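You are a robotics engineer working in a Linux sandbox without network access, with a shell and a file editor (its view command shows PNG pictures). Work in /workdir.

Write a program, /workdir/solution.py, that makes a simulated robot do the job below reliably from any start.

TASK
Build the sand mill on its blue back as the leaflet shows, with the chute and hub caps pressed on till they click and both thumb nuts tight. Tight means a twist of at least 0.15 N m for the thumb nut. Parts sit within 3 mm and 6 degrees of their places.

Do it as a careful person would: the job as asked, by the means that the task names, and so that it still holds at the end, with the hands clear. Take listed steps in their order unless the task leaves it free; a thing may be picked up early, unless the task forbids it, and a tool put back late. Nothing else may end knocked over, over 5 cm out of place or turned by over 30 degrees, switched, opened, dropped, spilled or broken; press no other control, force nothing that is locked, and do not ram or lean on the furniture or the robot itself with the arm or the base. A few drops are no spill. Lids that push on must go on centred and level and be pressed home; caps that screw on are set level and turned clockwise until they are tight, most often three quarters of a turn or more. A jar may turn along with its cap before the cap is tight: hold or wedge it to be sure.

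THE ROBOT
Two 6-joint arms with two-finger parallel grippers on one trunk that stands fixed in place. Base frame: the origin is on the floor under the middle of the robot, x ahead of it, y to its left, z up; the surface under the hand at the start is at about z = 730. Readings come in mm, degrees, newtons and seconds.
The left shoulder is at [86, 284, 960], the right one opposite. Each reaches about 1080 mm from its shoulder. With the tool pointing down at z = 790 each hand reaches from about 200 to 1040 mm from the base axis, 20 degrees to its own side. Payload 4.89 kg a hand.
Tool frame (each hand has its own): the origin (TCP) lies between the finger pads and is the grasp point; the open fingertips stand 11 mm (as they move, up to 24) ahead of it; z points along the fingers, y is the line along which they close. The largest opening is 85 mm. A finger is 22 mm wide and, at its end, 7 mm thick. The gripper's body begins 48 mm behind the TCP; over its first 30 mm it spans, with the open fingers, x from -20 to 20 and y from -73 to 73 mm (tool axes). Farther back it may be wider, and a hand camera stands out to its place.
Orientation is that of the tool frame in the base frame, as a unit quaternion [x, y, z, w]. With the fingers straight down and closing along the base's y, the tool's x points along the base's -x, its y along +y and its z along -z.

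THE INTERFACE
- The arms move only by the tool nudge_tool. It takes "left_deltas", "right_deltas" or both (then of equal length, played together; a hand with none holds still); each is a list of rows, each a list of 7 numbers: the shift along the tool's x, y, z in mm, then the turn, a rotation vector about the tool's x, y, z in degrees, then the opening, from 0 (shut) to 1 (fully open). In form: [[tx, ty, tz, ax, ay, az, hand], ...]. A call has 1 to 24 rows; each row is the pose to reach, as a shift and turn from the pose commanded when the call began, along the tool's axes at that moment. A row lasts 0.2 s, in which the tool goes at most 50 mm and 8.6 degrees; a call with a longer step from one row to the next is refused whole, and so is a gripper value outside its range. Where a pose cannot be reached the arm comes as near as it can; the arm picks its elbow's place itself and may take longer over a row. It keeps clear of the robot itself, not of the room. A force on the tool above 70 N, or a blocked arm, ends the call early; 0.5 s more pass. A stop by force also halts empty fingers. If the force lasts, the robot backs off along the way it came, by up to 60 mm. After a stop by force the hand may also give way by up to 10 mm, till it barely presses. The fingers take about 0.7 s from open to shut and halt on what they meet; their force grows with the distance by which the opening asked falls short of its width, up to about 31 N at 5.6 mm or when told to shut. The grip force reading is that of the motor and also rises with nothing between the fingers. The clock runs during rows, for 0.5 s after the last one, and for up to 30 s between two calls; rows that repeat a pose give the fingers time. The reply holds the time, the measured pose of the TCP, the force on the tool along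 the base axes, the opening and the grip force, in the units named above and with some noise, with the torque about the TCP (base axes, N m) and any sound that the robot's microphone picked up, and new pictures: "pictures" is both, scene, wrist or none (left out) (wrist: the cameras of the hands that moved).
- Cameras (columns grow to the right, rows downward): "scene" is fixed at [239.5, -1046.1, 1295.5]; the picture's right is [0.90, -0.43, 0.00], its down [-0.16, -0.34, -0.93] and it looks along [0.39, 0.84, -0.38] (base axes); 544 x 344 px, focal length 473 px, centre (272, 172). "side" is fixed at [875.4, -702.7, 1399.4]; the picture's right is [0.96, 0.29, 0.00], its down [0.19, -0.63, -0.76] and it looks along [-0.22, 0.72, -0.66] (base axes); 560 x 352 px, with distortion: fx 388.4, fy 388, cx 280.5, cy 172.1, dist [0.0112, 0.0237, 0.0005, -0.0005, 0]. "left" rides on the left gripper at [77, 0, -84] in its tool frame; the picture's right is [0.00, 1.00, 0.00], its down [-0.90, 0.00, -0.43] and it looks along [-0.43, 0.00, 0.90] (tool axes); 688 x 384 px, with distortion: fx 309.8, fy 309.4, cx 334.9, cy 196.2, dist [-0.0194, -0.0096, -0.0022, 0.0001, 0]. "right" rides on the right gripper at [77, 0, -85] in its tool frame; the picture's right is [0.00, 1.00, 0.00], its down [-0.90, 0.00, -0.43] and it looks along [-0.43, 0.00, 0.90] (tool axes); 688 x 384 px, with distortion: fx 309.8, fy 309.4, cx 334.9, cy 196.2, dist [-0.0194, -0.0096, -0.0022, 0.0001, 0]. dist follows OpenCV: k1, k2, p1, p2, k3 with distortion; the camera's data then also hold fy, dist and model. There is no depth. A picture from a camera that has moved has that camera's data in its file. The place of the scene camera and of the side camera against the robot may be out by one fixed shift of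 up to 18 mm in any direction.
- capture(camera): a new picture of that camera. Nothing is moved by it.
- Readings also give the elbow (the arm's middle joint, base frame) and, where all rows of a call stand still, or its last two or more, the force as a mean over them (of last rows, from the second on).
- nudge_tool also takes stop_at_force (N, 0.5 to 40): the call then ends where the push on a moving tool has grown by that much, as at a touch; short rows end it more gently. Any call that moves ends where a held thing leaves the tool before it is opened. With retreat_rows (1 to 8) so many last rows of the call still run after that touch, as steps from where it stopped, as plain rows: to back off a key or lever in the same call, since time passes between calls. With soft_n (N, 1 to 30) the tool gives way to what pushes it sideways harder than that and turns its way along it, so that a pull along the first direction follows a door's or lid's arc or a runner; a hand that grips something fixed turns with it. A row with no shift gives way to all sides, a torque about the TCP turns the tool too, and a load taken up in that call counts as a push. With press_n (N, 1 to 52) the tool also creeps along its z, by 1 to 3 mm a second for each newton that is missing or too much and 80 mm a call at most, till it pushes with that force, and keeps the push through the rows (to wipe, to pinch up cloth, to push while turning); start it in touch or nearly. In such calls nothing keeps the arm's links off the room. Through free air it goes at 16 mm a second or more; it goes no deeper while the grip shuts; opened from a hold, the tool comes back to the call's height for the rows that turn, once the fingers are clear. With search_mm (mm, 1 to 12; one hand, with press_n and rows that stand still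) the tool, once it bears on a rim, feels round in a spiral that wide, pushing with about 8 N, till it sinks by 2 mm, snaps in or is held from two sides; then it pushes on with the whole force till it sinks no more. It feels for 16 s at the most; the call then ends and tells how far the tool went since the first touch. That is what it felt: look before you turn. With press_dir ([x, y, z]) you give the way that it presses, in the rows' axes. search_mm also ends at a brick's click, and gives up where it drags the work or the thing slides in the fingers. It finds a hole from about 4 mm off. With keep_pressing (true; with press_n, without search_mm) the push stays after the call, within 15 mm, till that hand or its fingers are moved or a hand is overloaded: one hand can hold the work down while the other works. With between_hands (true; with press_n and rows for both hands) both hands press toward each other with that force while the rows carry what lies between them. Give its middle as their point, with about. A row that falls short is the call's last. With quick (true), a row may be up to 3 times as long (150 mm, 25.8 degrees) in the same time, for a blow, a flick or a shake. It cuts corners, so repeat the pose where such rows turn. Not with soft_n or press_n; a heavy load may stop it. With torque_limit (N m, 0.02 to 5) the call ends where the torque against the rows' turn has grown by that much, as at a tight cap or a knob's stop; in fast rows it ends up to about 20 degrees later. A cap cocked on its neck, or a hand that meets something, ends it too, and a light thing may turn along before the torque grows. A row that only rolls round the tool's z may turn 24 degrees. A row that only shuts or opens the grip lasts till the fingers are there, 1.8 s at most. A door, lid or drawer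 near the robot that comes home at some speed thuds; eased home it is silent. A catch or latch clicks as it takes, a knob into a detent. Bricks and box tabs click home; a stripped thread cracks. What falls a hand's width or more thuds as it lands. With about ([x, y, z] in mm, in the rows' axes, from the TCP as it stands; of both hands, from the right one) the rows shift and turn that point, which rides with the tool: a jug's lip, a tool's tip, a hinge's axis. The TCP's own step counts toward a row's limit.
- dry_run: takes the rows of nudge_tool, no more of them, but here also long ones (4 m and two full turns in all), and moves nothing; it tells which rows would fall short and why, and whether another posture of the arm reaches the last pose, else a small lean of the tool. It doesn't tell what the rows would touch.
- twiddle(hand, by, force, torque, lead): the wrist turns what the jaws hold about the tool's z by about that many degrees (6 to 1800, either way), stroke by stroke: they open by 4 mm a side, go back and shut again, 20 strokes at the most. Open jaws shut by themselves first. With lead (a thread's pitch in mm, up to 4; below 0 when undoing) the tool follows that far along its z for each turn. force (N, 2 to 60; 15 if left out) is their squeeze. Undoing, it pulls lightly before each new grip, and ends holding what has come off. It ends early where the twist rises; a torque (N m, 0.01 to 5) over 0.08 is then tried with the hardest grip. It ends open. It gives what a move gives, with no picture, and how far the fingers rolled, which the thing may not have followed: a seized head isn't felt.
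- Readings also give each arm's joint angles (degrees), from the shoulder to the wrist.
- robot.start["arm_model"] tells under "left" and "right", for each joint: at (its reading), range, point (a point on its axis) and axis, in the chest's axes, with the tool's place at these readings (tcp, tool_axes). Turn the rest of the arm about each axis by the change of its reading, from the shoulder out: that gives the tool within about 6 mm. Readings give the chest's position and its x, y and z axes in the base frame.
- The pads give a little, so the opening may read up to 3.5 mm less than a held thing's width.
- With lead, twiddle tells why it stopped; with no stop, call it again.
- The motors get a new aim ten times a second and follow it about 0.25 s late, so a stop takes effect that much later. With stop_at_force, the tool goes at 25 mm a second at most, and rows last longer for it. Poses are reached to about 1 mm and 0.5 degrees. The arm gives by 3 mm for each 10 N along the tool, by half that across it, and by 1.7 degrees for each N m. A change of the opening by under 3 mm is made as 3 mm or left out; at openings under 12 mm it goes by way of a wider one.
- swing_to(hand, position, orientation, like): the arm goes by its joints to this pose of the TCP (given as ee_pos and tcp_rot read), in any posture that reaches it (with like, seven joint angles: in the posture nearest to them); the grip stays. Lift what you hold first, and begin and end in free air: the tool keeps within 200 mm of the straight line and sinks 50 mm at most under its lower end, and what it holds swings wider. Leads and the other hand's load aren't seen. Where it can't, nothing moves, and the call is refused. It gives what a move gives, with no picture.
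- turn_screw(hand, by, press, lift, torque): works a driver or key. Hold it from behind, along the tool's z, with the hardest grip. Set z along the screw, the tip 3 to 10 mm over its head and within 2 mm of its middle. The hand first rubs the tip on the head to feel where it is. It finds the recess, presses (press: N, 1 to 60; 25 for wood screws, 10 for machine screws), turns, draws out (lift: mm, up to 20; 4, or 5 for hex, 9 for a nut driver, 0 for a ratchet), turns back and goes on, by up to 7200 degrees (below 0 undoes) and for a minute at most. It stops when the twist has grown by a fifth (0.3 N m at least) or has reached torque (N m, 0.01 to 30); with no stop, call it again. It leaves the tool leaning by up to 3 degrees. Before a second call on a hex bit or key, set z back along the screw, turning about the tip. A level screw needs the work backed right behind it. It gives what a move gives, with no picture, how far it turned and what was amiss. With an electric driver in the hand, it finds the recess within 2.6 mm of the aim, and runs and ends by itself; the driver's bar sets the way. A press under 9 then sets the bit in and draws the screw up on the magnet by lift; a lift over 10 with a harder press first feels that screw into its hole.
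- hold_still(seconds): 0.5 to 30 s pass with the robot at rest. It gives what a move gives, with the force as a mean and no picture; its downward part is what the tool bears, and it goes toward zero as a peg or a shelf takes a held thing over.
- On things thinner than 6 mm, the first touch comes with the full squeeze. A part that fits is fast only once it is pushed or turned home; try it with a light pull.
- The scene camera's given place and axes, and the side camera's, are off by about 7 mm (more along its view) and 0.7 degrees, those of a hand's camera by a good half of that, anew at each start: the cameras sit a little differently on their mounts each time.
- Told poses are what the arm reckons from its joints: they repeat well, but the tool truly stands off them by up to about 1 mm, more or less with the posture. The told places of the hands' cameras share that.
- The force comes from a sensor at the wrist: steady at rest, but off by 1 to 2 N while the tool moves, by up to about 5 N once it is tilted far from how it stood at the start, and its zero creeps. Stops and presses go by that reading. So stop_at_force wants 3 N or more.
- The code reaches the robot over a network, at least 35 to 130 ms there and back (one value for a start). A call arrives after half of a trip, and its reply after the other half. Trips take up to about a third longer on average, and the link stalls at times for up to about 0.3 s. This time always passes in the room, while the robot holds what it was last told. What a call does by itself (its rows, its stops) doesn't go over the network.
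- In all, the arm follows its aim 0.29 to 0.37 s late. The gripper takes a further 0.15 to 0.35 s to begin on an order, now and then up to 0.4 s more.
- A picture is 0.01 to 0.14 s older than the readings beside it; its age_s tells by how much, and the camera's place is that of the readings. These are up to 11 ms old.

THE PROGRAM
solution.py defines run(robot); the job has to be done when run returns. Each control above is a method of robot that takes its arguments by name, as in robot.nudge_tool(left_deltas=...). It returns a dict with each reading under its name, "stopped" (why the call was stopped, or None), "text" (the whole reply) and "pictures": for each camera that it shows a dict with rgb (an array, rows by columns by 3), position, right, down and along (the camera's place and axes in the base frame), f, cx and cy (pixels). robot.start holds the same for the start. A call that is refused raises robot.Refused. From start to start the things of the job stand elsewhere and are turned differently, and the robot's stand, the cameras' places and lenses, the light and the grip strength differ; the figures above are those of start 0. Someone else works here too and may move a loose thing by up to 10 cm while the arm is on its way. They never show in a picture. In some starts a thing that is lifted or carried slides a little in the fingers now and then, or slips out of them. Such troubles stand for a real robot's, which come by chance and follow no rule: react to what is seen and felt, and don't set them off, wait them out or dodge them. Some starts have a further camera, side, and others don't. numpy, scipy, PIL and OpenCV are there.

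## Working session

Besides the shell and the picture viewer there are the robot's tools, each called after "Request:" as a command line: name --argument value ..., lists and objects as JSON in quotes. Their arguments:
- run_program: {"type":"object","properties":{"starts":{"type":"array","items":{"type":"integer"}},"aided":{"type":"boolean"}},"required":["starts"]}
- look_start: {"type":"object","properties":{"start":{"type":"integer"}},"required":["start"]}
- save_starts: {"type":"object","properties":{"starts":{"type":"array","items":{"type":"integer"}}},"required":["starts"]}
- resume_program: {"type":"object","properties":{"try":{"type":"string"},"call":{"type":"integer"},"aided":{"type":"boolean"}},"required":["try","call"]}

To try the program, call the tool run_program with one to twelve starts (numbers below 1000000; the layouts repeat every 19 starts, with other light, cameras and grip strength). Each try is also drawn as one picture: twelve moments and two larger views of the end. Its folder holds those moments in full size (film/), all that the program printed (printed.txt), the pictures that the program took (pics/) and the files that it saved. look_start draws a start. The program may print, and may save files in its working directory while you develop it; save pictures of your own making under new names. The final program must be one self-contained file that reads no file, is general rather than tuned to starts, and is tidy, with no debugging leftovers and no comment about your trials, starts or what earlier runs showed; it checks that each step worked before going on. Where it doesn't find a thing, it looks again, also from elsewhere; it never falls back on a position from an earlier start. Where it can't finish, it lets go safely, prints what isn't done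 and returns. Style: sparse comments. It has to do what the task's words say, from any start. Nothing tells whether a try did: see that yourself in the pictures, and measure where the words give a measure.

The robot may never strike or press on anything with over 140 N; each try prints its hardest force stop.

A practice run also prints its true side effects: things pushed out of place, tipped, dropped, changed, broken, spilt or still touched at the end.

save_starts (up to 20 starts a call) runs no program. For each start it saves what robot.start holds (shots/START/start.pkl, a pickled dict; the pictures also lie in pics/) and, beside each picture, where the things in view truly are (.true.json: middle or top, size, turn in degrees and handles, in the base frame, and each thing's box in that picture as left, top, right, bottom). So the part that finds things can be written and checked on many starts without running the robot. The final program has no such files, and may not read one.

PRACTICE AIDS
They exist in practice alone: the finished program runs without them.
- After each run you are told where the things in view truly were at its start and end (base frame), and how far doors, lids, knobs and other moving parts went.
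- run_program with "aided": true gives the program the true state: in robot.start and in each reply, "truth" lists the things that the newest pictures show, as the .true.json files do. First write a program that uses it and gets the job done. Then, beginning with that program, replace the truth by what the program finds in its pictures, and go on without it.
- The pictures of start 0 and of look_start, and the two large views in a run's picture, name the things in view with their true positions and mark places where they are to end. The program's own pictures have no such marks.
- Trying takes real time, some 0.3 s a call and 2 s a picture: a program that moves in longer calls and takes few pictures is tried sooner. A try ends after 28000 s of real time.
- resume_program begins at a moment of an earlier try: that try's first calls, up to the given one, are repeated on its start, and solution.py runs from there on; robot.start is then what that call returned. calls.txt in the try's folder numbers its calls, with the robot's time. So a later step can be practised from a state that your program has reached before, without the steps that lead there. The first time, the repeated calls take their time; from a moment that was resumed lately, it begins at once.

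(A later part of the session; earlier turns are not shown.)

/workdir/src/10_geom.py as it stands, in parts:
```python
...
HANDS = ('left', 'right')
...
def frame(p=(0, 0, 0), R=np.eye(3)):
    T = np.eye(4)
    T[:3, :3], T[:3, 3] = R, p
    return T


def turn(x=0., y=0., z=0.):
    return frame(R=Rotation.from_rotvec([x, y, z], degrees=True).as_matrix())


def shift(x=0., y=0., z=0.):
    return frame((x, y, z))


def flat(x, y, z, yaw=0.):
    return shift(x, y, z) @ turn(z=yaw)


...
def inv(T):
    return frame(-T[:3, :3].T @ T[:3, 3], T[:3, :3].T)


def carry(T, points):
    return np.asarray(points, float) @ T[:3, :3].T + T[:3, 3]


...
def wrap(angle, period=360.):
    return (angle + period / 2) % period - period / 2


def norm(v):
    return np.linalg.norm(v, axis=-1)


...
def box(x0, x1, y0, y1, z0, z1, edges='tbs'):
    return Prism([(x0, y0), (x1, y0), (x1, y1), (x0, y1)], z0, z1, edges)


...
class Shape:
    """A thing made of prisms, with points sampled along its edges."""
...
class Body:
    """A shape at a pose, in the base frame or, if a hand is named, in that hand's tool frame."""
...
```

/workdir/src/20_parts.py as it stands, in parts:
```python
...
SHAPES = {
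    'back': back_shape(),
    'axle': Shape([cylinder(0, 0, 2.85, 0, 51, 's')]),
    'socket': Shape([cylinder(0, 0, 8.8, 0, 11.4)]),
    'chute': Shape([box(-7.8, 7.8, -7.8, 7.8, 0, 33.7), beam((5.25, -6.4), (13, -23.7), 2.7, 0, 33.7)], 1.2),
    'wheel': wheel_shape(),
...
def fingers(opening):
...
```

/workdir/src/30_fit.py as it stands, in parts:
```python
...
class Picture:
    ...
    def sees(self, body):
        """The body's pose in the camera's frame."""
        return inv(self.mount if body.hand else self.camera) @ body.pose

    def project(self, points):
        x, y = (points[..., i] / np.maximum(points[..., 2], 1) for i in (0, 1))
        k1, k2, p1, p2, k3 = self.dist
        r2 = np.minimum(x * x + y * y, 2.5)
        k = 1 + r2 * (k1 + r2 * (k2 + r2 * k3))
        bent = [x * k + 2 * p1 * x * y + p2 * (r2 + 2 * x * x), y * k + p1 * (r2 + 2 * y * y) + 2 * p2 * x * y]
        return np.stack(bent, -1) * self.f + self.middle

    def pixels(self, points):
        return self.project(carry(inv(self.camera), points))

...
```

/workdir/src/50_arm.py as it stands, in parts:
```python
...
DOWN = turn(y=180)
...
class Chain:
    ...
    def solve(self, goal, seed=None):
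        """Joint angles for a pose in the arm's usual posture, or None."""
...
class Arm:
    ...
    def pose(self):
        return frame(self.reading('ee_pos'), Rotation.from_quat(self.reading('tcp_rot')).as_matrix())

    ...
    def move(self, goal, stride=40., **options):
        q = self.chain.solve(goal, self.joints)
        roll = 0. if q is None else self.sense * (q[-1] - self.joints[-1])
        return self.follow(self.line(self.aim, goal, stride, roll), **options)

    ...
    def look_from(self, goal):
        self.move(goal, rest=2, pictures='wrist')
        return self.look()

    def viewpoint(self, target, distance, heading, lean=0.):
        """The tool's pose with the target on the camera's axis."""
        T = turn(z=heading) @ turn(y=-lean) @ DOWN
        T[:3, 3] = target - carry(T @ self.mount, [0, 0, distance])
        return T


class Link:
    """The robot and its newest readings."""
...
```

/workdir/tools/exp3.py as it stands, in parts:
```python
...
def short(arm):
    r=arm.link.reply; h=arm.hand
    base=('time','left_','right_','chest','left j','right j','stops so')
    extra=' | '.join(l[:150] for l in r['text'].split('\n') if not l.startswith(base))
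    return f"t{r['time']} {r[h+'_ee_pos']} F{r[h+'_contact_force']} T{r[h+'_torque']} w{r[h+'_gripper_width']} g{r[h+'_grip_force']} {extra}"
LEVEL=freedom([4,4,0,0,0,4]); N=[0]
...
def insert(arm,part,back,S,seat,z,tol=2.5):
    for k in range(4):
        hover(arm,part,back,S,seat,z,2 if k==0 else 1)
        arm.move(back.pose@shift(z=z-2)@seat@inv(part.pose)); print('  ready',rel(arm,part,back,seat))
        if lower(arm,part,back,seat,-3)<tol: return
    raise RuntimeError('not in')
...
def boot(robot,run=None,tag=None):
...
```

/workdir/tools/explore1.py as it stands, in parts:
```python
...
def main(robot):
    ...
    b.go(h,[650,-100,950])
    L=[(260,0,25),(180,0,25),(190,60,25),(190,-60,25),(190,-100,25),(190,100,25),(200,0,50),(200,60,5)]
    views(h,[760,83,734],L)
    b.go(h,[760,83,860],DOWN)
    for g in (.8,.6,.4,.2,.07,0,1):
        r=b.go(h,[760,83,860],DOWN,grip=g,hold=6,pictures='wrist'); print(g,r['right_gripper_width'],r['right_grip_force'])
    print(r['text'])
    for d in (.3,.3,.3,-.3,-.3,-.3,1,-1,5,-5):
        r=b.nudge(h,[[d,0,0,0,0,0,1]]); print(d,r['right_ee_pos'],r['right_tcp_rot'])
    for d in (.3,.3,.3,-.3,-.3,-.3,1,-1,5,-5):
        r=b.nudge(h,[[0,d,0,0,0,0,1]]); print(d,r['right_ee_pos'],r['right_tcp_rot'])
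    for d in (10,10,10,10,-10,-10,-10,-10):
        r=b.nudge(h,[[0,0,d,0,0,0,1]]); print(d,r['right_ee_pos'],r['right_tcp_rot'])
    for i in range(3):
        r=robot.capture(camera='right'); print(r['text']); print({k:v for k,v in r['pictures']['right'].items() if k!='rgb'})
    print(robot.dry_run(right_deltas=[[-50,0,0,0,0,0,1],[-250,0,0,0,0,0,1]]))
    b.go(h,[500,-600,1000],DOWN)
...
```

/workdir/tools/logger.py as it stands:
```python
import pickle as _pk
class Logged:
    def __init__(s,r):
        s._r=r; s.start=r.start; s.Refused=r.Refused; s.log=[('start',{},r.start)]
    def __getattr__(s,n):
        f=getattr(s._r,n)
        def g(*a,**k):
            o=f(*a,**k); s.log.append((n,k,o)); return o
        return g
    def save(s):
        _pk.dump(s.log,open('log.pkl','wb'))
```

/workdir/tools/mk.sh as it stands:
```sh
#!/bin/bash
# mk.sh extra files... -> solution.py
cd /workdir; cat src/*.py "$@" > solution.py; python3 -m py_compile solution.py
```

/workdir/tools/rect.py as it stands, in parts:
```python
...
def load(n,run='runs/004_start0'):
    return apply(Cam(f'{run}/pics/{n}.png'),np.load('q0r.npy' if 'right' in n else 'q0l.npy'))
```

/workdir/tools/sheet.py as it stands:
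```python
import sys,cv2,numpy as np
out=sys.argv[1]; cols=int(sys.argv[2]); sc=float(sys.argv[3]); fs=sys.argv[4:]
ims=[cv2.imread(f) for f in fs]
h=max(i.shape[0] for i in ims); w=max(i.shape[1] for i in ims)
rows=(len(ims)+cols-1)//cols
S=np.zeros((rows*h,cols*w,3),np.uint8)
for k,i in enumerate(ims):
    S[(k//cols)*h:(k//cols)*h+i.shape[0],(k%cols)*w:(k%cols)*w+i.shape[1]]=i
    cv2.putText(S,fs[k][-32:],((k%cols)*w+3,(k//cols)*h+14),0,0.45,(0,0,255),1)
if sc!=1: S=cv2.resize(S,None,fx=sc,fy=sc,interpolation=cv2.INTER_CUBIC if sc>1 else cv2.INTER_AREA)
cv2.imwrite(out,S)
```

```bash
cd /workdir && cat > tools/m5.py <<'E'
def view(arm,target,d,h,lean=0):
    for l in (lean,lean+10,lean+20,lean+30):
        T=arm.viewpoint(target,d,h,l)
        q=arm.chain.solve(T,arm.joints)
        if q is not None and q[2]>25: return arm.look_from(T)
    print('unreachable',arm.hand,target)
def main(robot):
    print('T0',time.time())
    link,L,R,S=boot(robot); get=lambda *k:[b for b in S if b.kind in k]
    back=get('back')[0]; c=carry(back.pose,[0,0,4])
    tl=np.mean([b.pose[:3,3] for b in get('wheel','axle','cap')],0); trr=np.mean([b.pose[:3,3] for b in get('bar','foot','hopper','chute','nut')],0)
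    d=tl-trr; h=np.degrees(np.arctan2(d[1],d[0]))-90
    home={a:a.pose for a in (L,R)}
    rot=abs(h)>25
    for arm,ts in ((L,[tl,trr] if rot else [tl]),(R,[] if rot else [trr])):
        other=R if arm is L else L
        if not ts: continue
        if not rot: other.move(flat(560,400 if other is L else -400,980)@DOWN)
        for t in ts:
            view(arm,t,300,h); view(arm,(t+c)/2,380,h)
        for dd,a,l in((260,0,0),(190,80,0),(190,0,20),(190,-80,0)): view(arm,c,dd,h+a,l)
    print('T1',time.time())
E
tools/mk.sh tools/logger.py tools/exp3.py tools/m5.py
```

```text
(no output)
```

Request:
run_program --starts '[19,20,22,23,26,31]' --aided true

```text
start 19: the program ran to its end; ended at 40 s after 14 calls; force stops 0; side effects: none; picture: runs/013_start19/film.png
truly, at the start (base frame, mm): sand mill back middle [760.0, 83.0, 762.0], turned -91.0 degrees; cross bar middle [748.0, -209.0, 748.0], turned -88.0 degrees; steel axle middle [677.0, 389.0, 760.0], turned -90.0 degrees; red paddle wheel middle [866.0, 279.0, 749.0], turned 28.0 degrees; steel axle middle [677.0, 339.0, 760.0], turned -90.0 degrees; yellow paddle wheel middle [850.0, 390.0, 749.0], turned -73.0 degrees; steel axle middle [677.0, 289.0, 760.0], turned -90.0 degrees; green paddle wheel middle [770.0, 302.0, 749.0], turned -159.0 degrees; sand hopper middle [980.0, -258.0, 750.0], turned -105.0 degrees; mill foot middle [764.0, -327.0, 754.0], turned -88.0 degrees; hub cap middle [770.0, 368.0, 740.0], turned 41.0 degrees; hub cap middle [789.0, 214.0, 740.0], turned 76.0 degrees; hub cap middle [689.0, 257.0, 740.0], turned -56.0 degrees; sand chute middle [702.0, -367.0, 751.0], turned -88.0 degrees; thumb nut middle [699.0, -279.0, 741.0], turned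 -121.0 degrees; thumb nut middle [657.0, -358.0, 741.0], turned -88.0 degrees
truly, at the end (base frame, mm): sand mill back middle [760.0, 83.0, 762.0], turned -91.0 degrees; cross bar middle [748.0, -209.0, 748.0], turned -88.0 degrees; steel axle middle [677.0, 389.0, 760.0], turned -90.0 degrees; red paddle wheel middle [866.0, 279.0, 749.0], turned 28.0 degrees; steel axle middle [677.0, 339.0, 760.0], turned -90.0 degrees; yellow paddle wheel middle [850.0, 390.0, 749.0], turned -73.0 degrees; steel axle middle [677.0, 289.0, 760.0], turned -90.0 degrees; green paddle wheel middle [770.0, 302.0, 749.0], turned -159.0 degrees; sand hopper middle [980.0, -258.0, 750.0], turned -105.0 degrees; mill foot middle [764.0, -327.0, 754.0], turned -88.0 degrees; hub cap middle [770.0, 368.0, 740.0], turned 41.0 degrees; hub cap middle [789.0, 214.0, 740.0], turned 76.0 degrees; hub cap middle [689.0, 257.0, 740.0], turned -56.0 degrees; sand chute middle [702.0, -367.0, 751.0], turned -88.0 degrees; thumb nut middle [699.0, -279.0, 741.0], turned -121.0 degrees; thumb nut middle [657.0, -358.0, 741.0], turned -88.0 degrees
T0 1798275938.3145978
T1 1798275970.9572396
real 32.648359060287476

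start 20: the program ran to its end; ended at 41 s after 14 calls; force stops 0; side effects: none; picture: runs/013_start20/film.png
truly, at the start (base frame, mm): sand mill back middle [732.0, 129.0, 762.0], turned 73.0 degrees; cross bar middle [761.0, -145.0, 748.0], turned -73.0 degrees; steel axle middle [673.0, 441.0, 760.0], turned -90.0 degrees; red paddle wheel middle [843.0, 291.0, 749.0], turned -90.0 degrees; steel axle middle [673.0, 391.0, 760.0], turned -90.0 degrees; yellow paddle wheel middle [846.0, 441.0, 749.0], turned -73.0 degrees; steel axle middle [673.0, 341.0, 760.0], turned -90.0 degrees; green paddle wheel middle [841.0, 365.0, 749.0], turned -179.0 degrees; sand hopper middle [883.0, -204.0, 754.0], turned 113.0 degrees; mill foot middle [807.0, -255.0, 754.0], turned -73.0 degrees; hub cap middle [766.0, 439.0, 740.0], turned 136.0 degrees; hub cap middle [775.0, 262.0, 740.0], turned -161.0 degrees; hub cap middle [717.0, 291.0, 740.0], turned 81.0 degrees; sand chute middle [757.0, -310.0, 751.0], turned -73.0 degrees; thumb nut middle [756.0, -224.0, 741.0], turned 9.0 degrees; thumb nut middle [711.0, -313.0, 741.0], turned -73.0 degrees
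truly, at the end (base frame, mm): sand mill back middle [732.0, 129.0, 762.0], turned 73.0 degrees; cross bar middle [761.0, -145.0, 748.0], turned -73.0 degrees; red paddle wheel middle [843.0, 291.0, 749.0], turned -90.0 degrees; yellow paddle wheel middle [846.0, 441.0, 749.0], turned -73.0 degrees; green paddle wheel middle [841.0, 365.0, 749.0], turned -179.0 degrees; sand hopper middle [883.0, -204.0, 754.0], turned 113.0 degrees; mill foot middle [807.0, -255.0, 754.0], turned -73.0 degrees; hub cap middle [766.0, 439.0, 740.0], turned 136.0 degrees; hub cap middle [775.0, 262.0, 740.0], turned -161.0 degrees; hub cap middle [717.0, 291.0, 740.0], turned 81.0 degrees; sand chute middle [757.0, -310.0, 751.0], turned -73.0 degrees; thumb nut middle [756.0, -224.0, 741.0], turned 9.0 degrees; thumb nut middle [711.0, -313.0, 741.0], turned -73.0 degrees; wheel tray middle [768.0, 366.0, 738.0], turned -90.0 degrees; hopper tray middle [783.0, -214.0, 737.0], turned -73.0 degrees; mill leaflet middle [1115.0, 87.0, 863.0], turned -88.0 degrees
T0 1798275915.5140831
T1 1798275949.5161936
real 34.01098155975342

start 22: the program ran to its end; ended at 25 s after 8 calls; force stops 0; side effects: none; picture: runs/013_start22/film.png
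truly, at the start (base frame, mm): sand mill back middle [593.0, 550.0, 762.0], turned 148.0 degrees; cross bar middle [762.0, 333.0, 748.0], turned -39.0 degrees; steel axle middle [270.0, 682.0, 760.0], turned -45.0 degrees; red paddle wheel middle [517.0, 691.0, 749.0], turned -43.0 degrees; steel axle middle [305.0, 646.0, 760.0], turned -45.0 degrees; yellow paddle wheel middle [382.0, 829.0, 749.0], turned 83.0 degrees; steel axle middle [341.0, 611.0, 760.0], turned -45.0 degrees; green paddle wheel middle [456.0, 752.0, 749.0], turned -87.0 degrees; sand hopper middle [902.0, 333.0, 754.0], turned -22.0 degrees; mill foot middle [861.0, 266.0, 754.0], turned -39.0 degrees; hub cap middle [397.0, 714.0, 740.0], turned 58.0 degrees; hub cap middle [492.0, 651.0, 740.0], turned 179.0 degrees; hub cap middle [402.0, 554.0, 740.0], turned 81.0 degrees; sand chute middle [850.0, 193.0, 751.0], turned -39.0 degrees; thumb nut middle [615.0, 359.0, 737.0], turned 114.0 degrees; thumb nut middle [813.0, 166.0, 741.0], turned -39.0 degrees
truly, at the end (base frame, mm): sand mill back middle [593.0, 550.0, 762.0], turned 148.0 degrees; cross bar middle [762.0, 333.0, 748.0], turned -39.0 degrees; red paddle wheel middle [517.0, 691.0, 749.0], turned -43.0 degrees; steel axle middle [305.0, 646.0, 760.0], turned -45.0 degrees; yellow paddle wheel middle [382.0, 829.0, 749.0], turned 83.0 degrees; green paddle wheel middle [456.0, 752.0, 749.0], turned -87.0 degrees; sand hopper middle [902.0, 333.0, 754.0], turned -22.0 degrees; mill foot middle [861.0, 266.0, 754.0], turned -39.0 degrees; hub cap middle [397.0, 714.0, 740.0], turned 58.0 degrees; hub cap middle [492.0, 651.0, 740.0], turned 179.0 degrees; hub cap middle [402.0, 554.0, 740.0], turned 81.0 degrees; sand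 chute middle [850.0, 193.0, 751.0], turned -39.0 degrees; thumb nut middle [615.0, 359.0, 737.0], turned 114.0 degrees; thumb nut middle [813.0, 166.0, 741.0], turned -39.0 degrees; wheel tray middle [390.0, 696.0, 738.0], turned -45.0 degrees; mill leaflet middle [811.0, 738.0, 863.0], turned -38.0 degrees
T0 1798275915.8067951
T1 1798275937.1197424
real 21.32667350769043

start 23: the program ran to its end; ended at 42 s after 14 calls; force stops 0; side effects: none; picture: runs/013_start23/film.png
truly, at the start (base frame, mm): sand mill back middle [823.0, 50.0, 762.0], turned 69.0 degrees; cross bar middle [799.0, -153.0, 748.0], turned -89.0 degrees; steel axle middle [723.0, 441.0, 760.0], turned -90.0 degrees; red paddle wheel middle [985.0, 422.0, 745.0], turned 80.0 degrees; steel axle middle [723.0, 391.0, 760.0], turned -90.0 degrees; yellow paddle wheel middle [896.0, 441.0, 749.0], turned -73.0 degrees; steel axle middle [723.0, 341.0, 760.0], turned -90.0 degrees; green paddle wheel middle [861.0, 339.0, 749.0], turned -90.0 degrees; sand hopper middle [882.0, -274.0, 754.0], turned -89.0 degrees; mill foot middle [812.0, -271.0, 754.0], turned -89.0 degrees; hub cap middle [881.0, 508.0, 736.0], turned 56.0 degrees; hub cap middle [783.0, 220.0, 736.0], turned 68.0 degrees; hub cap middle [739.0, 309.0, 740.0], turned -69.0 degrees; sand chute middle [748.0, -309.0, 751.0], turned -89.0 degrees; thumb nut middle [767.0, -218.0, 741.0], turned 89.0 degrees; thumb nut middle [703.0, -299.0, 741.0], turned -89.0 degrees
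truly, at the end (base frame, mm): sand mill back middle [823.0, 50.0, 762.0], turned 69.0 degrees; cross bar middle [799.0, -153.0, 748.0], turned -89.0 degrees; steel axle middle [723.0, 441.0, 760.0], turned -90.0 degrees; red paddle wheel middle [985.0, 422.0, 745.0], turned 80.0 degrees; steel axle middle [723.0, 391.0, 760.0], turned -90.0 degrees; yellow paddle wheel middle [896.0, 441.0, 749.0], turned -73.0 degrees; steel axle middle [723.0, 341.0, 760.0], turned -90.0 degrees; green paddle wheel middle [861.0, 339.0, 749.0], turned -90.0 degrees; sand hopper middle [882.0, -274.0, 754.0], turned -89.0 degrees; mill foot middle [812.0, -271.0, 754.0], turned -89.0 degrees; hub cap middle [881.0, 508.0, 736.0], turned 56.0 degrees; hub cap middle [783.0, 220.0, 736.0], turned 68.0 degrees; hub cap middle [739.0, 309.0, 740.0], turned -69.0 degrees; sand chute middle [748.0, -309.0, 751.0], turned -89.0 degrees; thumb nut middle [767.0, -218.0, 741.0], turned 89.0 degrees; thumb nut middle [703.0, -299.0, 741.0], turned -89.0 degrees
T0 1798275940.5255702
T1 1798275973.5810037
real 33.06316328048706

start 26: the program ran to its end; ended at 40 s after 13 calls; force stops 0; side effects: none; picture: runs/013_start26/film.png
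truly, at the start (base frame, mm): sand mill back middle [907.0, 136.0, 762.0], turned 101.0 degrees; cross bar middle [864.0, -103.0, 748.0], turned -92.0 degrees; red paddle wheel middle [1057.0, 454.0, 745.0], turned -116.0 degrees; steel axle middle [773.0, 441.0, 760.0], turned -90.0 degrees; yellow paddle wheel middle [900.0, 506.0, 749.0], turned 99.0 degrees; steel axle middle [773.0, 391.0, 760.0], turned -90.0 degrees; green paddle wheel middle [908.0, 416.0, 749.0], turned -56.0 degrees; sand hopper middle [949.0, -258.0, 754.0], turned 82.0 degrees; mill foot middle [871.0, -222.0, 754.0], turned -92.0 degrees; hub cap middle [830.0, 390.0, 740.0], turned 119.0 degrees; hub cap middle [888.0, 339.0, 740.0], turned -90.0 degrees; hub cap middle [782.0, 249.0, 736.0], turned 99.0 degrees; sand chute middle [806.0, -257.0, 751.0], turned -92.0 degrees; thumb nut middle [820.0, 19.0, 737.0], turned 10.0 degrees; thumb nut middle [761.0, -244.0, 741.0], turned -92.0 degrees; hopper tray middle [862.0, -175.0, 737.0], turned -92.0 degrees
truly, at the end (base frame, mm): sand mill back middle [907.0, 136.0, 762.0], turned 101.0 degrees; cross bar middle [864.0, -103.0, 748.0], turned -92.0 degrees; red paddle wheel middle [1057.0, 454.0, 745.0], turned -116.0 degrees; yellow paddle wheel middle [900.0, 506.0, 749.0], turned 99.0 degrees; green paddle wheel middle [908.0, 416.0, 749.0], turned -56.0 degrees; sand hopper middle [949.0, -258.0, 754.0], turned 82.0 degrees; mill foot middle [871.0, -222.0, 754.0], turned -92.0 degrees; hub cap middle [830.0, 390.0, 740.0], turned 119.0 degrees; hub cap middle [888.0, 339.0, 740.0], turned -90.0 degrees; hub cap middle [782.0, 249.0, 736.0], turned 99.0 degrees; sand chute middle [806.0, -257.0, 751.0], turned -92.0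 degrees; thumb nut middle [820.0, 19.0, 737.0], turned 10.0 degrees; thumb nut middle [761.0, -244.0, 741.0], turned -92.0 degrees; wheel tray middle [868.0, 416.0, 738.0], turned -90.0 degrees; hopper tray middle [862.0, -175.0, 737.0], turned -92.0 degrees; mill leaflet middle [1208.0, 147.0, 863.0], turned -84.0 degrees
T0 1798275915.8167725
unreachable right [907. 136. 734.]
T1 1798275950.0891912
real 34.27988147735596

start 31: the program ran to its end; ended at 33 s after 12 calls; force stops 0; side effects: none; picture: runs/013_start31/film.png
truly, at the start (base frame, mm): sand mill back middle [919.0, 71.0, 762.0], turned 69.0 degrees; cross bar middle [878.0, -137.0, 748.0], turned 86.0 degrees; steel axle middle [773.0, 441.0, 760.0], turned -90.0 degrees; red paddle wheel middle [943.0, 291.0, 749.0], turned -90.0 degrees; steel axle middle [773.0, 391.0, 760.0], turned -90.0 degrees; yellow paddle wheel middle [928.0, 427.0, 749.0], turned -1.0 degrees; steel axle middle [773.0, 341.0, 760.0], turned -90.0 degrees; green paddle wheel middle [848.0, 368.0, 749.0], turned -42.0 degrees; sand hopper middle [941.0, -258.0, 754.0], turned -88.0 degrees; mill foot middle [871.0, -257.0, 754.0], turned -88.0 degrees; hub cap middle [838.0, 464.0, 740.0], turned 37.0 degrees; hub cap middle [874.0, 252.0, 740.0], turned 35.0 degrees; hub cap middle [778.0, 201.0, 736.0], turned -118.0 degrees; sand chute middle [808.0, -296.0, 751.0], turned -88.0 degrees; thumb nut middle [817.0, -219.0, 741.0], turned -22.0 degrees; thumb nut middle [763.0, -287.0, 741.0], turned -88.0 degrees
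truly, at the end (base frame, mm): sand mill back middle [919.0, 71.0, 762.0], turned 69.0 degrees; cross bar middle [878.0, -137.0, 748.0], turned 86.0 degrees; steel axle middle [773.0, 441.0, 760.0], turned -90.0 degrees; red paddle wheel middle [943.0, 291.0, 749.0], turned -90.0 degrees; steel axle middle [773.0, 391.0, 760.0], turned -90.0 degrees; yellow paddle wheel middle [928.0, 427.0, 749.0], turned -1.0 degrees; steel axle middle [773.0, 341.0, 760.0], turned -90.0 degrees; green paddle wheel middle [848.0, 368.0, 749.0], turned -42.0 degrees; sand hopper middle [941.0, -258.0, 754.0], turned -88.0 degrees; mill foot middle [871.0, -257.0, 754.0], turned -88.0 degrees; hub cap middle [838.0, 464.0, 740.0], turned 37.0 degrees; hub cap middle [874.0, 252.0, 740.0], turned 35.0 degrees; hub cap middle [778.0, 201.0, 736.0], turned -118.0 degrees; sand chute middle [808.0, -296.0, 751.0], turned -88.0 degrees; thumb nut middle [817.0, -219.0, 741.0], turned -22.0 degrees; thumb nut middle [763.0, -287.0, 741.0], turned -88.0 degrees
T0 1798275914.8369484
unreachable left [919.  71. 734.]
unreachable right [919.  71. 734.]
T1 1798275942.7417674
real 27.92286443710327
```

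```bash
cd /workdir; ls runs; grep -H "^T[01]\|^real\|unreach" runs/01[3-9]*/printed.txt
```

```text
002_start1
003_start0
004_start0
005_start0
006_start0
007_start1
008_start2
009_start2
010_start2
011_start2
012_start2
013_start19
013_start20
013_start22
013_start23
013_start26
013_start31
runs/013_start19/printed.txt:T0 1798275938.3145978
runs/013_start19/printed.txt:T1 1798275970.9572396
runs/013_start19/printed.txt:real 32.648359060287476
runs/013_start20/printed.txt:T0 1798275915.5140831
runs/013_start20/printed.txt:T1 1798275949.5161936
runs/013_start20/printed.txt:real 34.01098155975342
runs/013_start22/printed.txt:T0 1798275915.8067951
runs/013_start22/printed.txt:T1 1798275937.1197424
runs/013_start22/printed.txt:real 21.32667350769043
runs/013_start23/printed.txt:T0 1798275940.5255702
runs/013_start23/printed.txt:T1 1798275973.5810037
runs/013_start23/printed.txt:real 33.06316328048706
runs/013_start26/printed.txt:T0 1798275915.8167725
runs/013_start26/printed.txt:unreachable right [907. 136. 734.]
runs/013_start26/printed.txt:T1 1798275950.0891912
runs/013_start26/printed.txt:real 34.27988147735596
runs/013_start31/printed.txt:T0 1798275914.8369484
runs/013_start31/printed.txt:unreachable left [919.  71. 734.]
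runs/013_start31/printed.txt:unreachable right [919.  71. 734.]
runs/013_start31/printed.txt:T1 1798275942.7417674
runs/013_start31/printed.txt:real 27.92286443710327
```

```bash
cd /workdir; ls runs/013_start19/pics | head -40; python3 tools/sheet.py v/a.png 3 0.8 $(ls runs/013_start19/pics/*.png | grep -v 000_); python3 - <<'E'
import json,glob
for f in glob.glob('shots/*/pics/*.true.json'):
    for t in json.load(open(f))['things']:
        if 'tray' in t['name'] or 'leaf' in t['name']: print(f,t); break
    else: continue
    break
import pickle
seen={}
for f in glob.glob('runs/013*/log.pkl'):
    for n,k,o in pickle.load(open(f,'rb')):
        for t in o.get('truth') or []:
            if t['name'] not in seen: seen[t['name']]=t
for k,t in seen.items():
    if 'tray' in k or 'leaf' in k or 'clo' in k or 'scarf' in k or 'table' in k: print(t)
print(list(seen))
E
```

```text
000_left.json
000_left.png
000_right.json
000_right.png
000_scene.json
000_scene.png
000_side.json
000_side.png
002_left.json
002_left.png
003_left.json
003_left.png
005_left.json
005_left.png
006_left.json
006_left.png
008_left.json
008_left.png
009_left.json
009_left.png
012_right.json
012_right.png
014_right.json
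014_right.png
015_right.json
015_right.png
016_right.json
016_right.png
018_right.json
018_right.png
019_right.json
019_right.png
shots/4/pics/000_side.true.json {'name': 'hopper tray', 'centre': [800.0, -225.0, 737.0], 'size': [260.0, 280.0, 14.0], 'yaw': -89.0, 'tilt': 0, 'foot_top_z': [730.0, 744.0], 'box': [271, 226, 393, 344]}
{'name': 'hopper tray', 'centre': [862.0, -175.0, 737.0], 'size': [260.0, 280.0, 14.0], 'yaw': -92.0, 'tilt': 0, 'foot_top_z': [730.0, 744.0]}
{'name': 'wheel tray', 'centre': [868.0, 416.0, 738.0], 'size': [260.0, 280.0, 16.0], 'yaw': -90.0, 'tilt': 0, 'foot_top_z': [730.0, 746.0]}
{'name': 'mill leaflet', 'centre': [1208.0, 147.0, 863.0], 'size': [420.0, 193.0, 265.0], 'yaw': -84.0, 'tilt': 0, 'foot_top_z': [730.0, 995.0]}
['sand mill back', 'cross bar', 'steel axle', 'red paddle wheel', 'yellow paddle wheel', 'green paddle wheel', 'sand hopper', 'mill foot', 'hub cap', 'sand chute', 'thumb nut', 'hopper tray', 'wheel tray', 'mill leaflet', 'batik mat']
```

View /workdir/v/a.png

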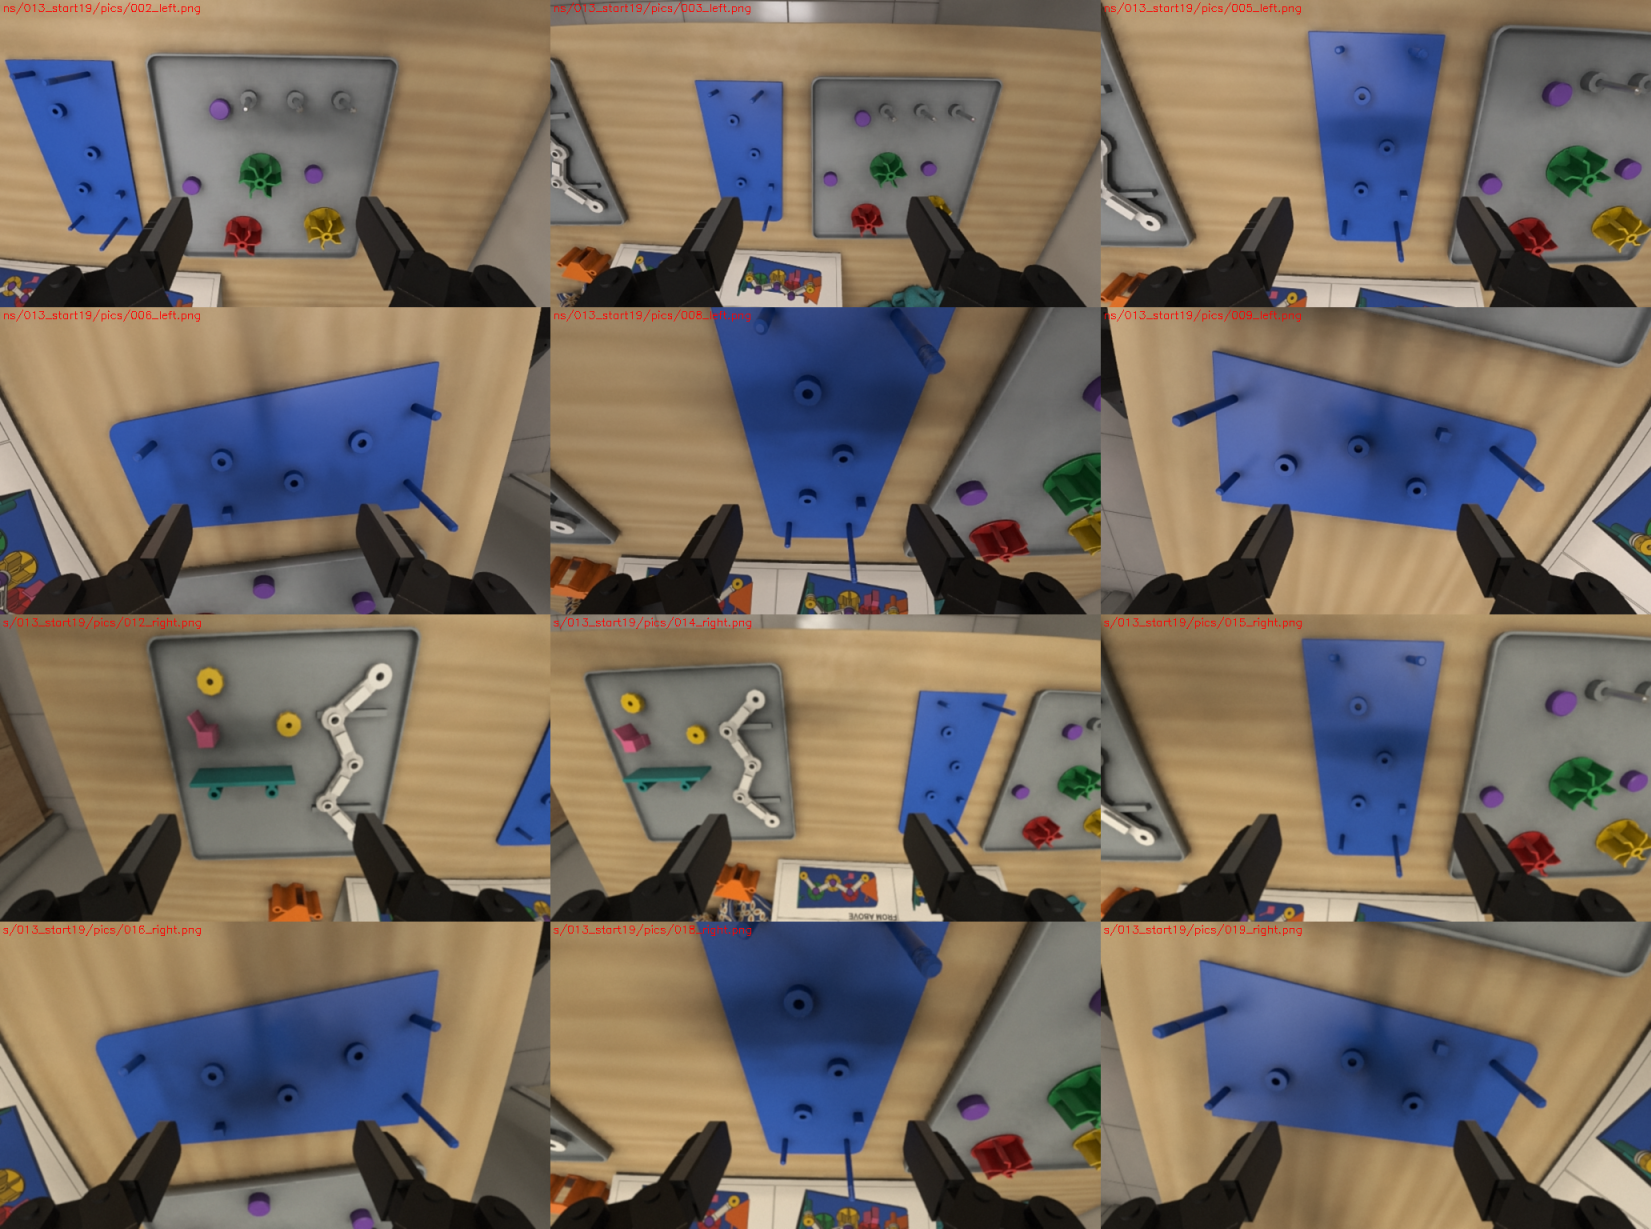

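```bash
cd /workdir && cat > tools/data.py <<'E'
import sys,pickle,json,glob; sys.path.insert(0,'/workdir'); sys.path.insert(0,'/workdir/tools')
import numpy as np, cv2
np.set_printoptions(suppress=True,linewidth=220,precision=2)
src=''.join(open(f).read() for f in sorted(glob.glob('/workdir/src/*.py')))
exec(compile(src,'src','exec'))
OFF={'sand mill back':('back',0,0),'cross bar':('bar',10,9),'sand chute':('chute',-3.3,8.2),'sand hopper':('hopper',0,-9),'mill foot':('foot',0,3.5),'thumb nut':('nut',0,0),'hub cap':('cap',0,0),'steel axle':('axle',0,0),'wheel':('wheel',0,0)}
def true_bodies(T):
    out=[]
    for t in T:
        k=OFF.get(t['name'],OFF['wheel'] if 'paddle' in t['name'] else None)
        if k:
            b=Body(SHAPES[k[0]],flat(*t['centre'][:2],t['foot_top_z'][0]+(k[0]=='bar'),t['yaw'])@shift(k[1],k[2])); b.kind=k[0]; b.name=t['name']
            b.label=t['name'].split()[0] if k[0]=='wheel' else k[0]; out.append(b)
    return out
def things(s):
    out=[]
    for f in glob.glob(f'/workdir/shots/{s%19}/pics/*.true.json'):
        for t in json.load(open(f))['things']:
            if not any(t['name']==u['name'] and norm(np.subtract(t['centre'],u['centre']))<3 for u in out): out.append(t)
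    return out
def pics_of(replies):
    out=[]; mounts={}
    for o in replies:
        for h,shot in (o.get('pictures') or {}).items():
            if h in HANDS:
                tool=frame(o[h+'_ee_pos'],Rotation.from_quat(o[h+'_tcp_rot']).as_matrix())
                p=Picture(shot,h,tool,o[h+'_gripper_width']); p.mount=mounts.setdefault(h,inv(tool)@p.told)
                p.own=[Body(fingers(p.opening),np.eye(4),h)]
            else: p=Picture(shot)
            p.name=h; out.append(p)
    return out
def start_pics(s): return pics_of([pickle.load(open(f'/workdir/shots/{s}/start.pkl','rb'))])
def run_pics(run): return pics_of([o for n,k,o in pickle.load(open(f'/workdir/runs/{run}/log.pkl','rb'))])
E
cat > /tmp/b.py <<'E'
exec(open('/workdir/tools/data.py').read())
def sil(p,b):
    m=np.zeros(p.size[::-1],np.uint8); T=p.sees(b)
    for s in b.shape.solids:
        c=carry(T,s.corners)
        if (c[:,2]<5).any(): continue
        cv2.fillConvexPoly(m,cv2.convexHull(np.round(p.project(c)).astype(np.int32)),1)
    return m
import collections
D=collections.defaultdict(list)
sets=[(s,start_pics(s)) for s in range(19)]+[(int(r.split('start')[1]),run_pics(r.split('/')[-1])[4:]) for r in glob.glob('/workdir/runs/013*')]
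for s,ps in sets:
    B=true_bodies(things(s))
    for p in ps:
        if not p.hand: continue
        hsv=cv2.cvtColor(cv2.GaussianBlur(p.rgb,(0,0),.8).astype(np.float32)/255,cv2.COLOR_RGB2HSV)
        own=cv2.dilate(sil(p,p.own[0]),np.ones((15,15)))>0; own[300:]=True
        back=[b for b in B if b.kind=='back'][0]
        ringb=Body(Shape([box(-90,90,-150,150,0,1)],30),back.pose)
        w=(sil(p,ringb)>0)&~(cv2.dilate(sil(p,back),np.ones((9,9)))>0)&~own&(hsv[...,1]>.2)
        if w.sum()<500: continue
        wood=np.median(hsv[w],0); D['wood'].append(np.r_[wood,1,np.percentile(hsv[w][:,1],[2,98])])
        for b in B:
            m=(cv2.erode(sil(p,b),np.ones((7,7)))>0)&~own
            if m.sum()>25 and b.kind!='axle':
                x=hsv[m]; h=np.degrees(np.angle(np.exp(1j*np.radians(x[:,0])).mean()))
                D[b.label].append(np.r_[(h+np.median(wrap(x[:,0]-h))+20)%360-20 if b.label!='chute' else (h+np.median(wrap(x[:,0]-h)))%360,np.median(x[:,1:],0),np.median(x[:,2])/wood[2],np.percentile(x[:,1],[10,90])])
                if b.label in('nut','yellow','hopper'): D[b.label+'-w'].append(np.r_[D[b.label][-1][:3]-wood,0,0,0])
for k,v in D.items():
    v=np.array(v); print(f'{k:9s}',len(v),*[np.percentile(v[:,i],[1,10,50,90,99]) for i in range(6) if i!=2])
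E
python3 /tmp/b.py
```

```text
wood      101 [33.1  33.8  36.16 39.85 43.02] [0.3  0.34 0.38 0.43 0.45] [1. 1. 1. 1. 1.] [0.26 0.29 0.34 0.39 0.41] [0.32 0.37 0.41 0.48 0.7 ]
back      96 [219.57 220.15 221.   222.33 223.25] [0.59 0.64 0.7  0.73 0.75] [0.7  0.78 0.91 1.   1.06] [0.36 0.44 0.63 0.71 0.72] [0.66 0.68 0.71 0.75 0.76]
bar       72 [ 29.33  33.17  43.64  74.7  225.45] [0.01 0.04 0.08 0.15 0.17] [0.41 0.65 0.98 1.13 1.23] [0.   0.02 0.06 0.13 0.15] [0.04 0.06 0.11 0.19 0.21]
hopper    37 [19.36 21.28 22.59 24.28 24.79] [0.22 0.59 0.79 0.85 0.9 ] [0.36 0.47 0.62 0.83 1.07] [0.06 0.19 0.73 0.81 0.83] [0.78 0.79 0.85 0.94 0.96]
hopper-w  37 [-18.98 -17.74 -13.95 -11.4   -9.45] [-0.21  0.24  0.42  0.46  0.5 ] [0. 0. 0. 0. 0.] [0. 0. 0. 0. 0.] [0. 0. 0. 0. 0.]
foot      33 [167.33 170.15 174.93 178.29 182.19] [0.21 0.42 0.57 0.62 0.65] [0.35 0.37 0.41 0.53 0.61] [0.04 0.06 0.5  0.57 0.6 ] [0.51 0.56 0.63 0.66 0.69]
chute     27 [336.34 338.44 341.11 347.76 349.12] [0.45 0.47 0.5  0.53 0.54] [0.43 0.5  0.57 0.79 0.99] [0.08 0.15 0.38 0.5  0.52] [0.49 0.51 0.53 0.55 0.56]
nut       73 [39.48 44.16 47.07 49.69 56.6 ] [0.37 0.71 0.79 0.82 0.86] [0.37 0.71 1.01 1.14 1.34] [0.07 0.21 0.61 0.78 0.82] [0.67 0.78 0.84 0.88 0.9 ]
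nut-w     73 [ 3.42  8.27  9.89 12.14 22.08] [0.03 0.31 0.42 0.47 0.49] [0. 0. 0. 0. 0.] [0. 0. 0. 0. 0.] [0. 0. 0. 0. 0.]
red       46 [0.9  0.98 1.97 3.14 3.68] [0.73 0.75 0.8  0.83 0.87] [0.46 0.51 0.55 0.64 0.74] [0.17 0.44 0.7  0.75 0.8 ] [0.78 0.87 0.89 0.92 0.93]
yellow    34 [42.58 42.9  44.87 47.37 50.  ] [0.65 0.82 0.92 0.96 0.97] [0.52 0.55 0.61 0.71 0.84] [0.17 0.43 0.8  0.85 0.9 ] [0.89 0.96 0.99 1.   1.  ]
yellow-w  34 [ 6.02  7.39  8.44  9.78 10.57] [0.31 0.46 0.52 0.57 0.6 ] [0. 0. 0. 0. 0.] [0. 0. 0. 0. 0.] [0. 0. 0. 0. 0.]
green     52 [129.21 131.36 135.17 138.55 140.59] [0.41 0.62 0.68 0.73 0.74] [0.31 0.34 0.4  0.49 0.56] [0.06 0.26 0.57 0.63 0.65] [0.71 0.76 0.84 0.87 0.88]
cap       161 [ 24.23 265.14 272.47 282.5  307.34] [0.18 0.41 0.49 0.53 0.54] [0.41 0.52 0.76 0.89 0.98] [0.02 0.07 0.34 0.49 0.52] [0.42 0.48 0.52 0.55 0.56]
```

```bash
cd /workdir && grep -h "stroke\|slow\|real" runs/012_start2/printed.txt | cut -c1-170 | head -20; sed -n '236,275p' runs/012_start2/calls.txt | awk '{printf "%s ",$2}'; cat > /tmp/c.py <<'E'
exec(open('/workdir/tools/data.py').read())
class R: start=pickle.load(open('/workdir/shots/0/start.pkl','rb'))
link=Link(R); a=Arm(link,'right')
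for z in (770,800,850):
  for lean in (0,5,10):
    out=[]
    for r in range(880,990,3):
        q=a.chain.solve(flat(a.chain.base[0]+r,a.chain.base[1],z)@turn(y=-lean)@DOWN)
        if q is None: break
        out.append((r,int(q[2])))
    print(z,lean,out[-12::2],out[-1])
ims=[]
for run in ('013_start19','013_start20','013_start22','013_start23','013_start26','013_start31'):
    p=run_pics(run)[4]; B=true_bodies(things(int(run.split('start')[1])))
    c=np.mean([b.pose[:3,3] for b in B if b.kind=='axle'],0); uv=p.pixels(c[None]+[0,0,15])[0].astype(int)
    ims.append(cv2.resize(cv2.getRectSubPix(p.rgb,(200,100),(float(uv[0]),float(uv[1]))),None,fx=3,fy=3,interpolation=cv2.INTER_CUBIC))
cv2.imwrite('/workdir/v/a.png',np.vstack([np.hstack(ims[i:i+2]) for i in (0,2,4)])[...,::-1])
E
python3 /tmp/c.py
```

```text
stroke 166 25.5 t605.4 [616.0, -96.4, 814.2] F[0.5, -0.7, 13.8] T[-0.04, -0.14, 0.03] w26.4 g39.4 
stroke 330 35.2 t621.3 [615.9, -96.2, 813.4] F[-1.5, 0.8, 14.2] T[-0.03, -0.12, 0.03] w26.0 g39.5 
stroke 329 41.3 t638.0 [615.7, -96.2, 813.9] F[-2.1, 0.2, 16.5] T[0.06, 0.07, 0.02] w25.6 g39.5 
stroke 330 37.9 t654.4 [616.0, -96.3, 814.1] F[0.1, 0.7, 14.0] T[-0.11, -0.09, 0.01] w25.2 g40.2 
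stroke 330 40.7 t670.4 [615.8, -96.3, 813.2] F[-1.2, 0.3, 13.7] T[0.19, 0.04, 0.02] w25.6 g39.8 
stroke 329 43.4 t687.3 [615.8, -96.4, 813.0] F[-0.8, -2.2, 14.0] T[0.01, 0.03, 0.01] w26.0 g39.8 
stroke 330 58.9 t703.2 [615.8, -96.4, 813.6] F[-3.8, -1.7, 14.7] T[-0.05, -0.14, 0.03] w26.4 g39.7 
stroke 30 22.9 t716.1 [615.6, -96.5, 815.1] F[-0.5, 0.2, 3.1] T[0.07, 0.03, 0.24] w26.4 g39.9 stopped in row 3 (right hand): the torque grew by the amount asked; the comm
slow -132.4 t719.8 [616.3, -96.4, 814.7] F[-4.9, -2.4, 21.0] T[-0.07, 0.09, 0.16] w26.4 g39.5 
slow -124.2 t723.4 [616.8, -96.3, 813.5] F[-0.6, -0.8, 18.5] T[0.04, 0.02, 0.12] w26.0 g39.7 
slow -116.3 t727.1 [616.8, -96.2, 812.5] F[-1.5, -0.7, 20.4] T[-0.03, 0.01, 0.07] w25.2 g39.4 
slow -108.5 t730.7 [616.8, -96.3, 811.7] F[-1.3, -0.5, 18.5] T[-0.09, -0.1, 0.14] w25.2 g40.2 
real 961.7245738506317
579.1 584.1 586.0 588.2 590.0 591.7 593.3 595.7 597.3 598.9 601.5 602.7 605.4 606.8 608.7 609.9 614.0 615.8 617.0 621.3 622.8 624.8 626.1 630.2 632.0 633.2 638.0 639.6 641.5 642.7 646.8 648.8 650.0 654.4 655.8 657.6 658.8 662.8 664.9 666.1 770 0 [(889, 34), (895, 31), (901, 28), (907, 24), (913, 19), (919, 14)] (922, 10)
770 5 [(910, 34), (916, 31), (922, 28), (928, 24), (934, 20), (940, 14)] (943, 10)
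770 10 [(931, 34), (937, 31), (943, 27), (949, 24), (955, 19), (961, 13)] (964, 10)
800 0 [(889, 33), (895, 30), (901, 26), (907, 22), (913, 17), (919, 11)] (922, 6)
800 5 [(910, 33), (916, 30), (922, 27), (928, 23), (934, 18), (940, 12)] (943, 7)
800 10 [(931, 33), (937, 30), (943, 26), (949, 23), (955, 18), (961, 11)] (964, 7)
850 0 [(880, 34), (886, 31), (892, 27), (898, 24), (904, 19), (910, 14)] (913, 10)
850 5 [(904, 33), (910, 30), (916, 26), (922, 23), (928, 18), (934, 12)] (937, 7)
850 10 [(925, 33), (931, 30), (937, 27), (943, 23), (949, 19), (955, 12)] (958, 8)
```

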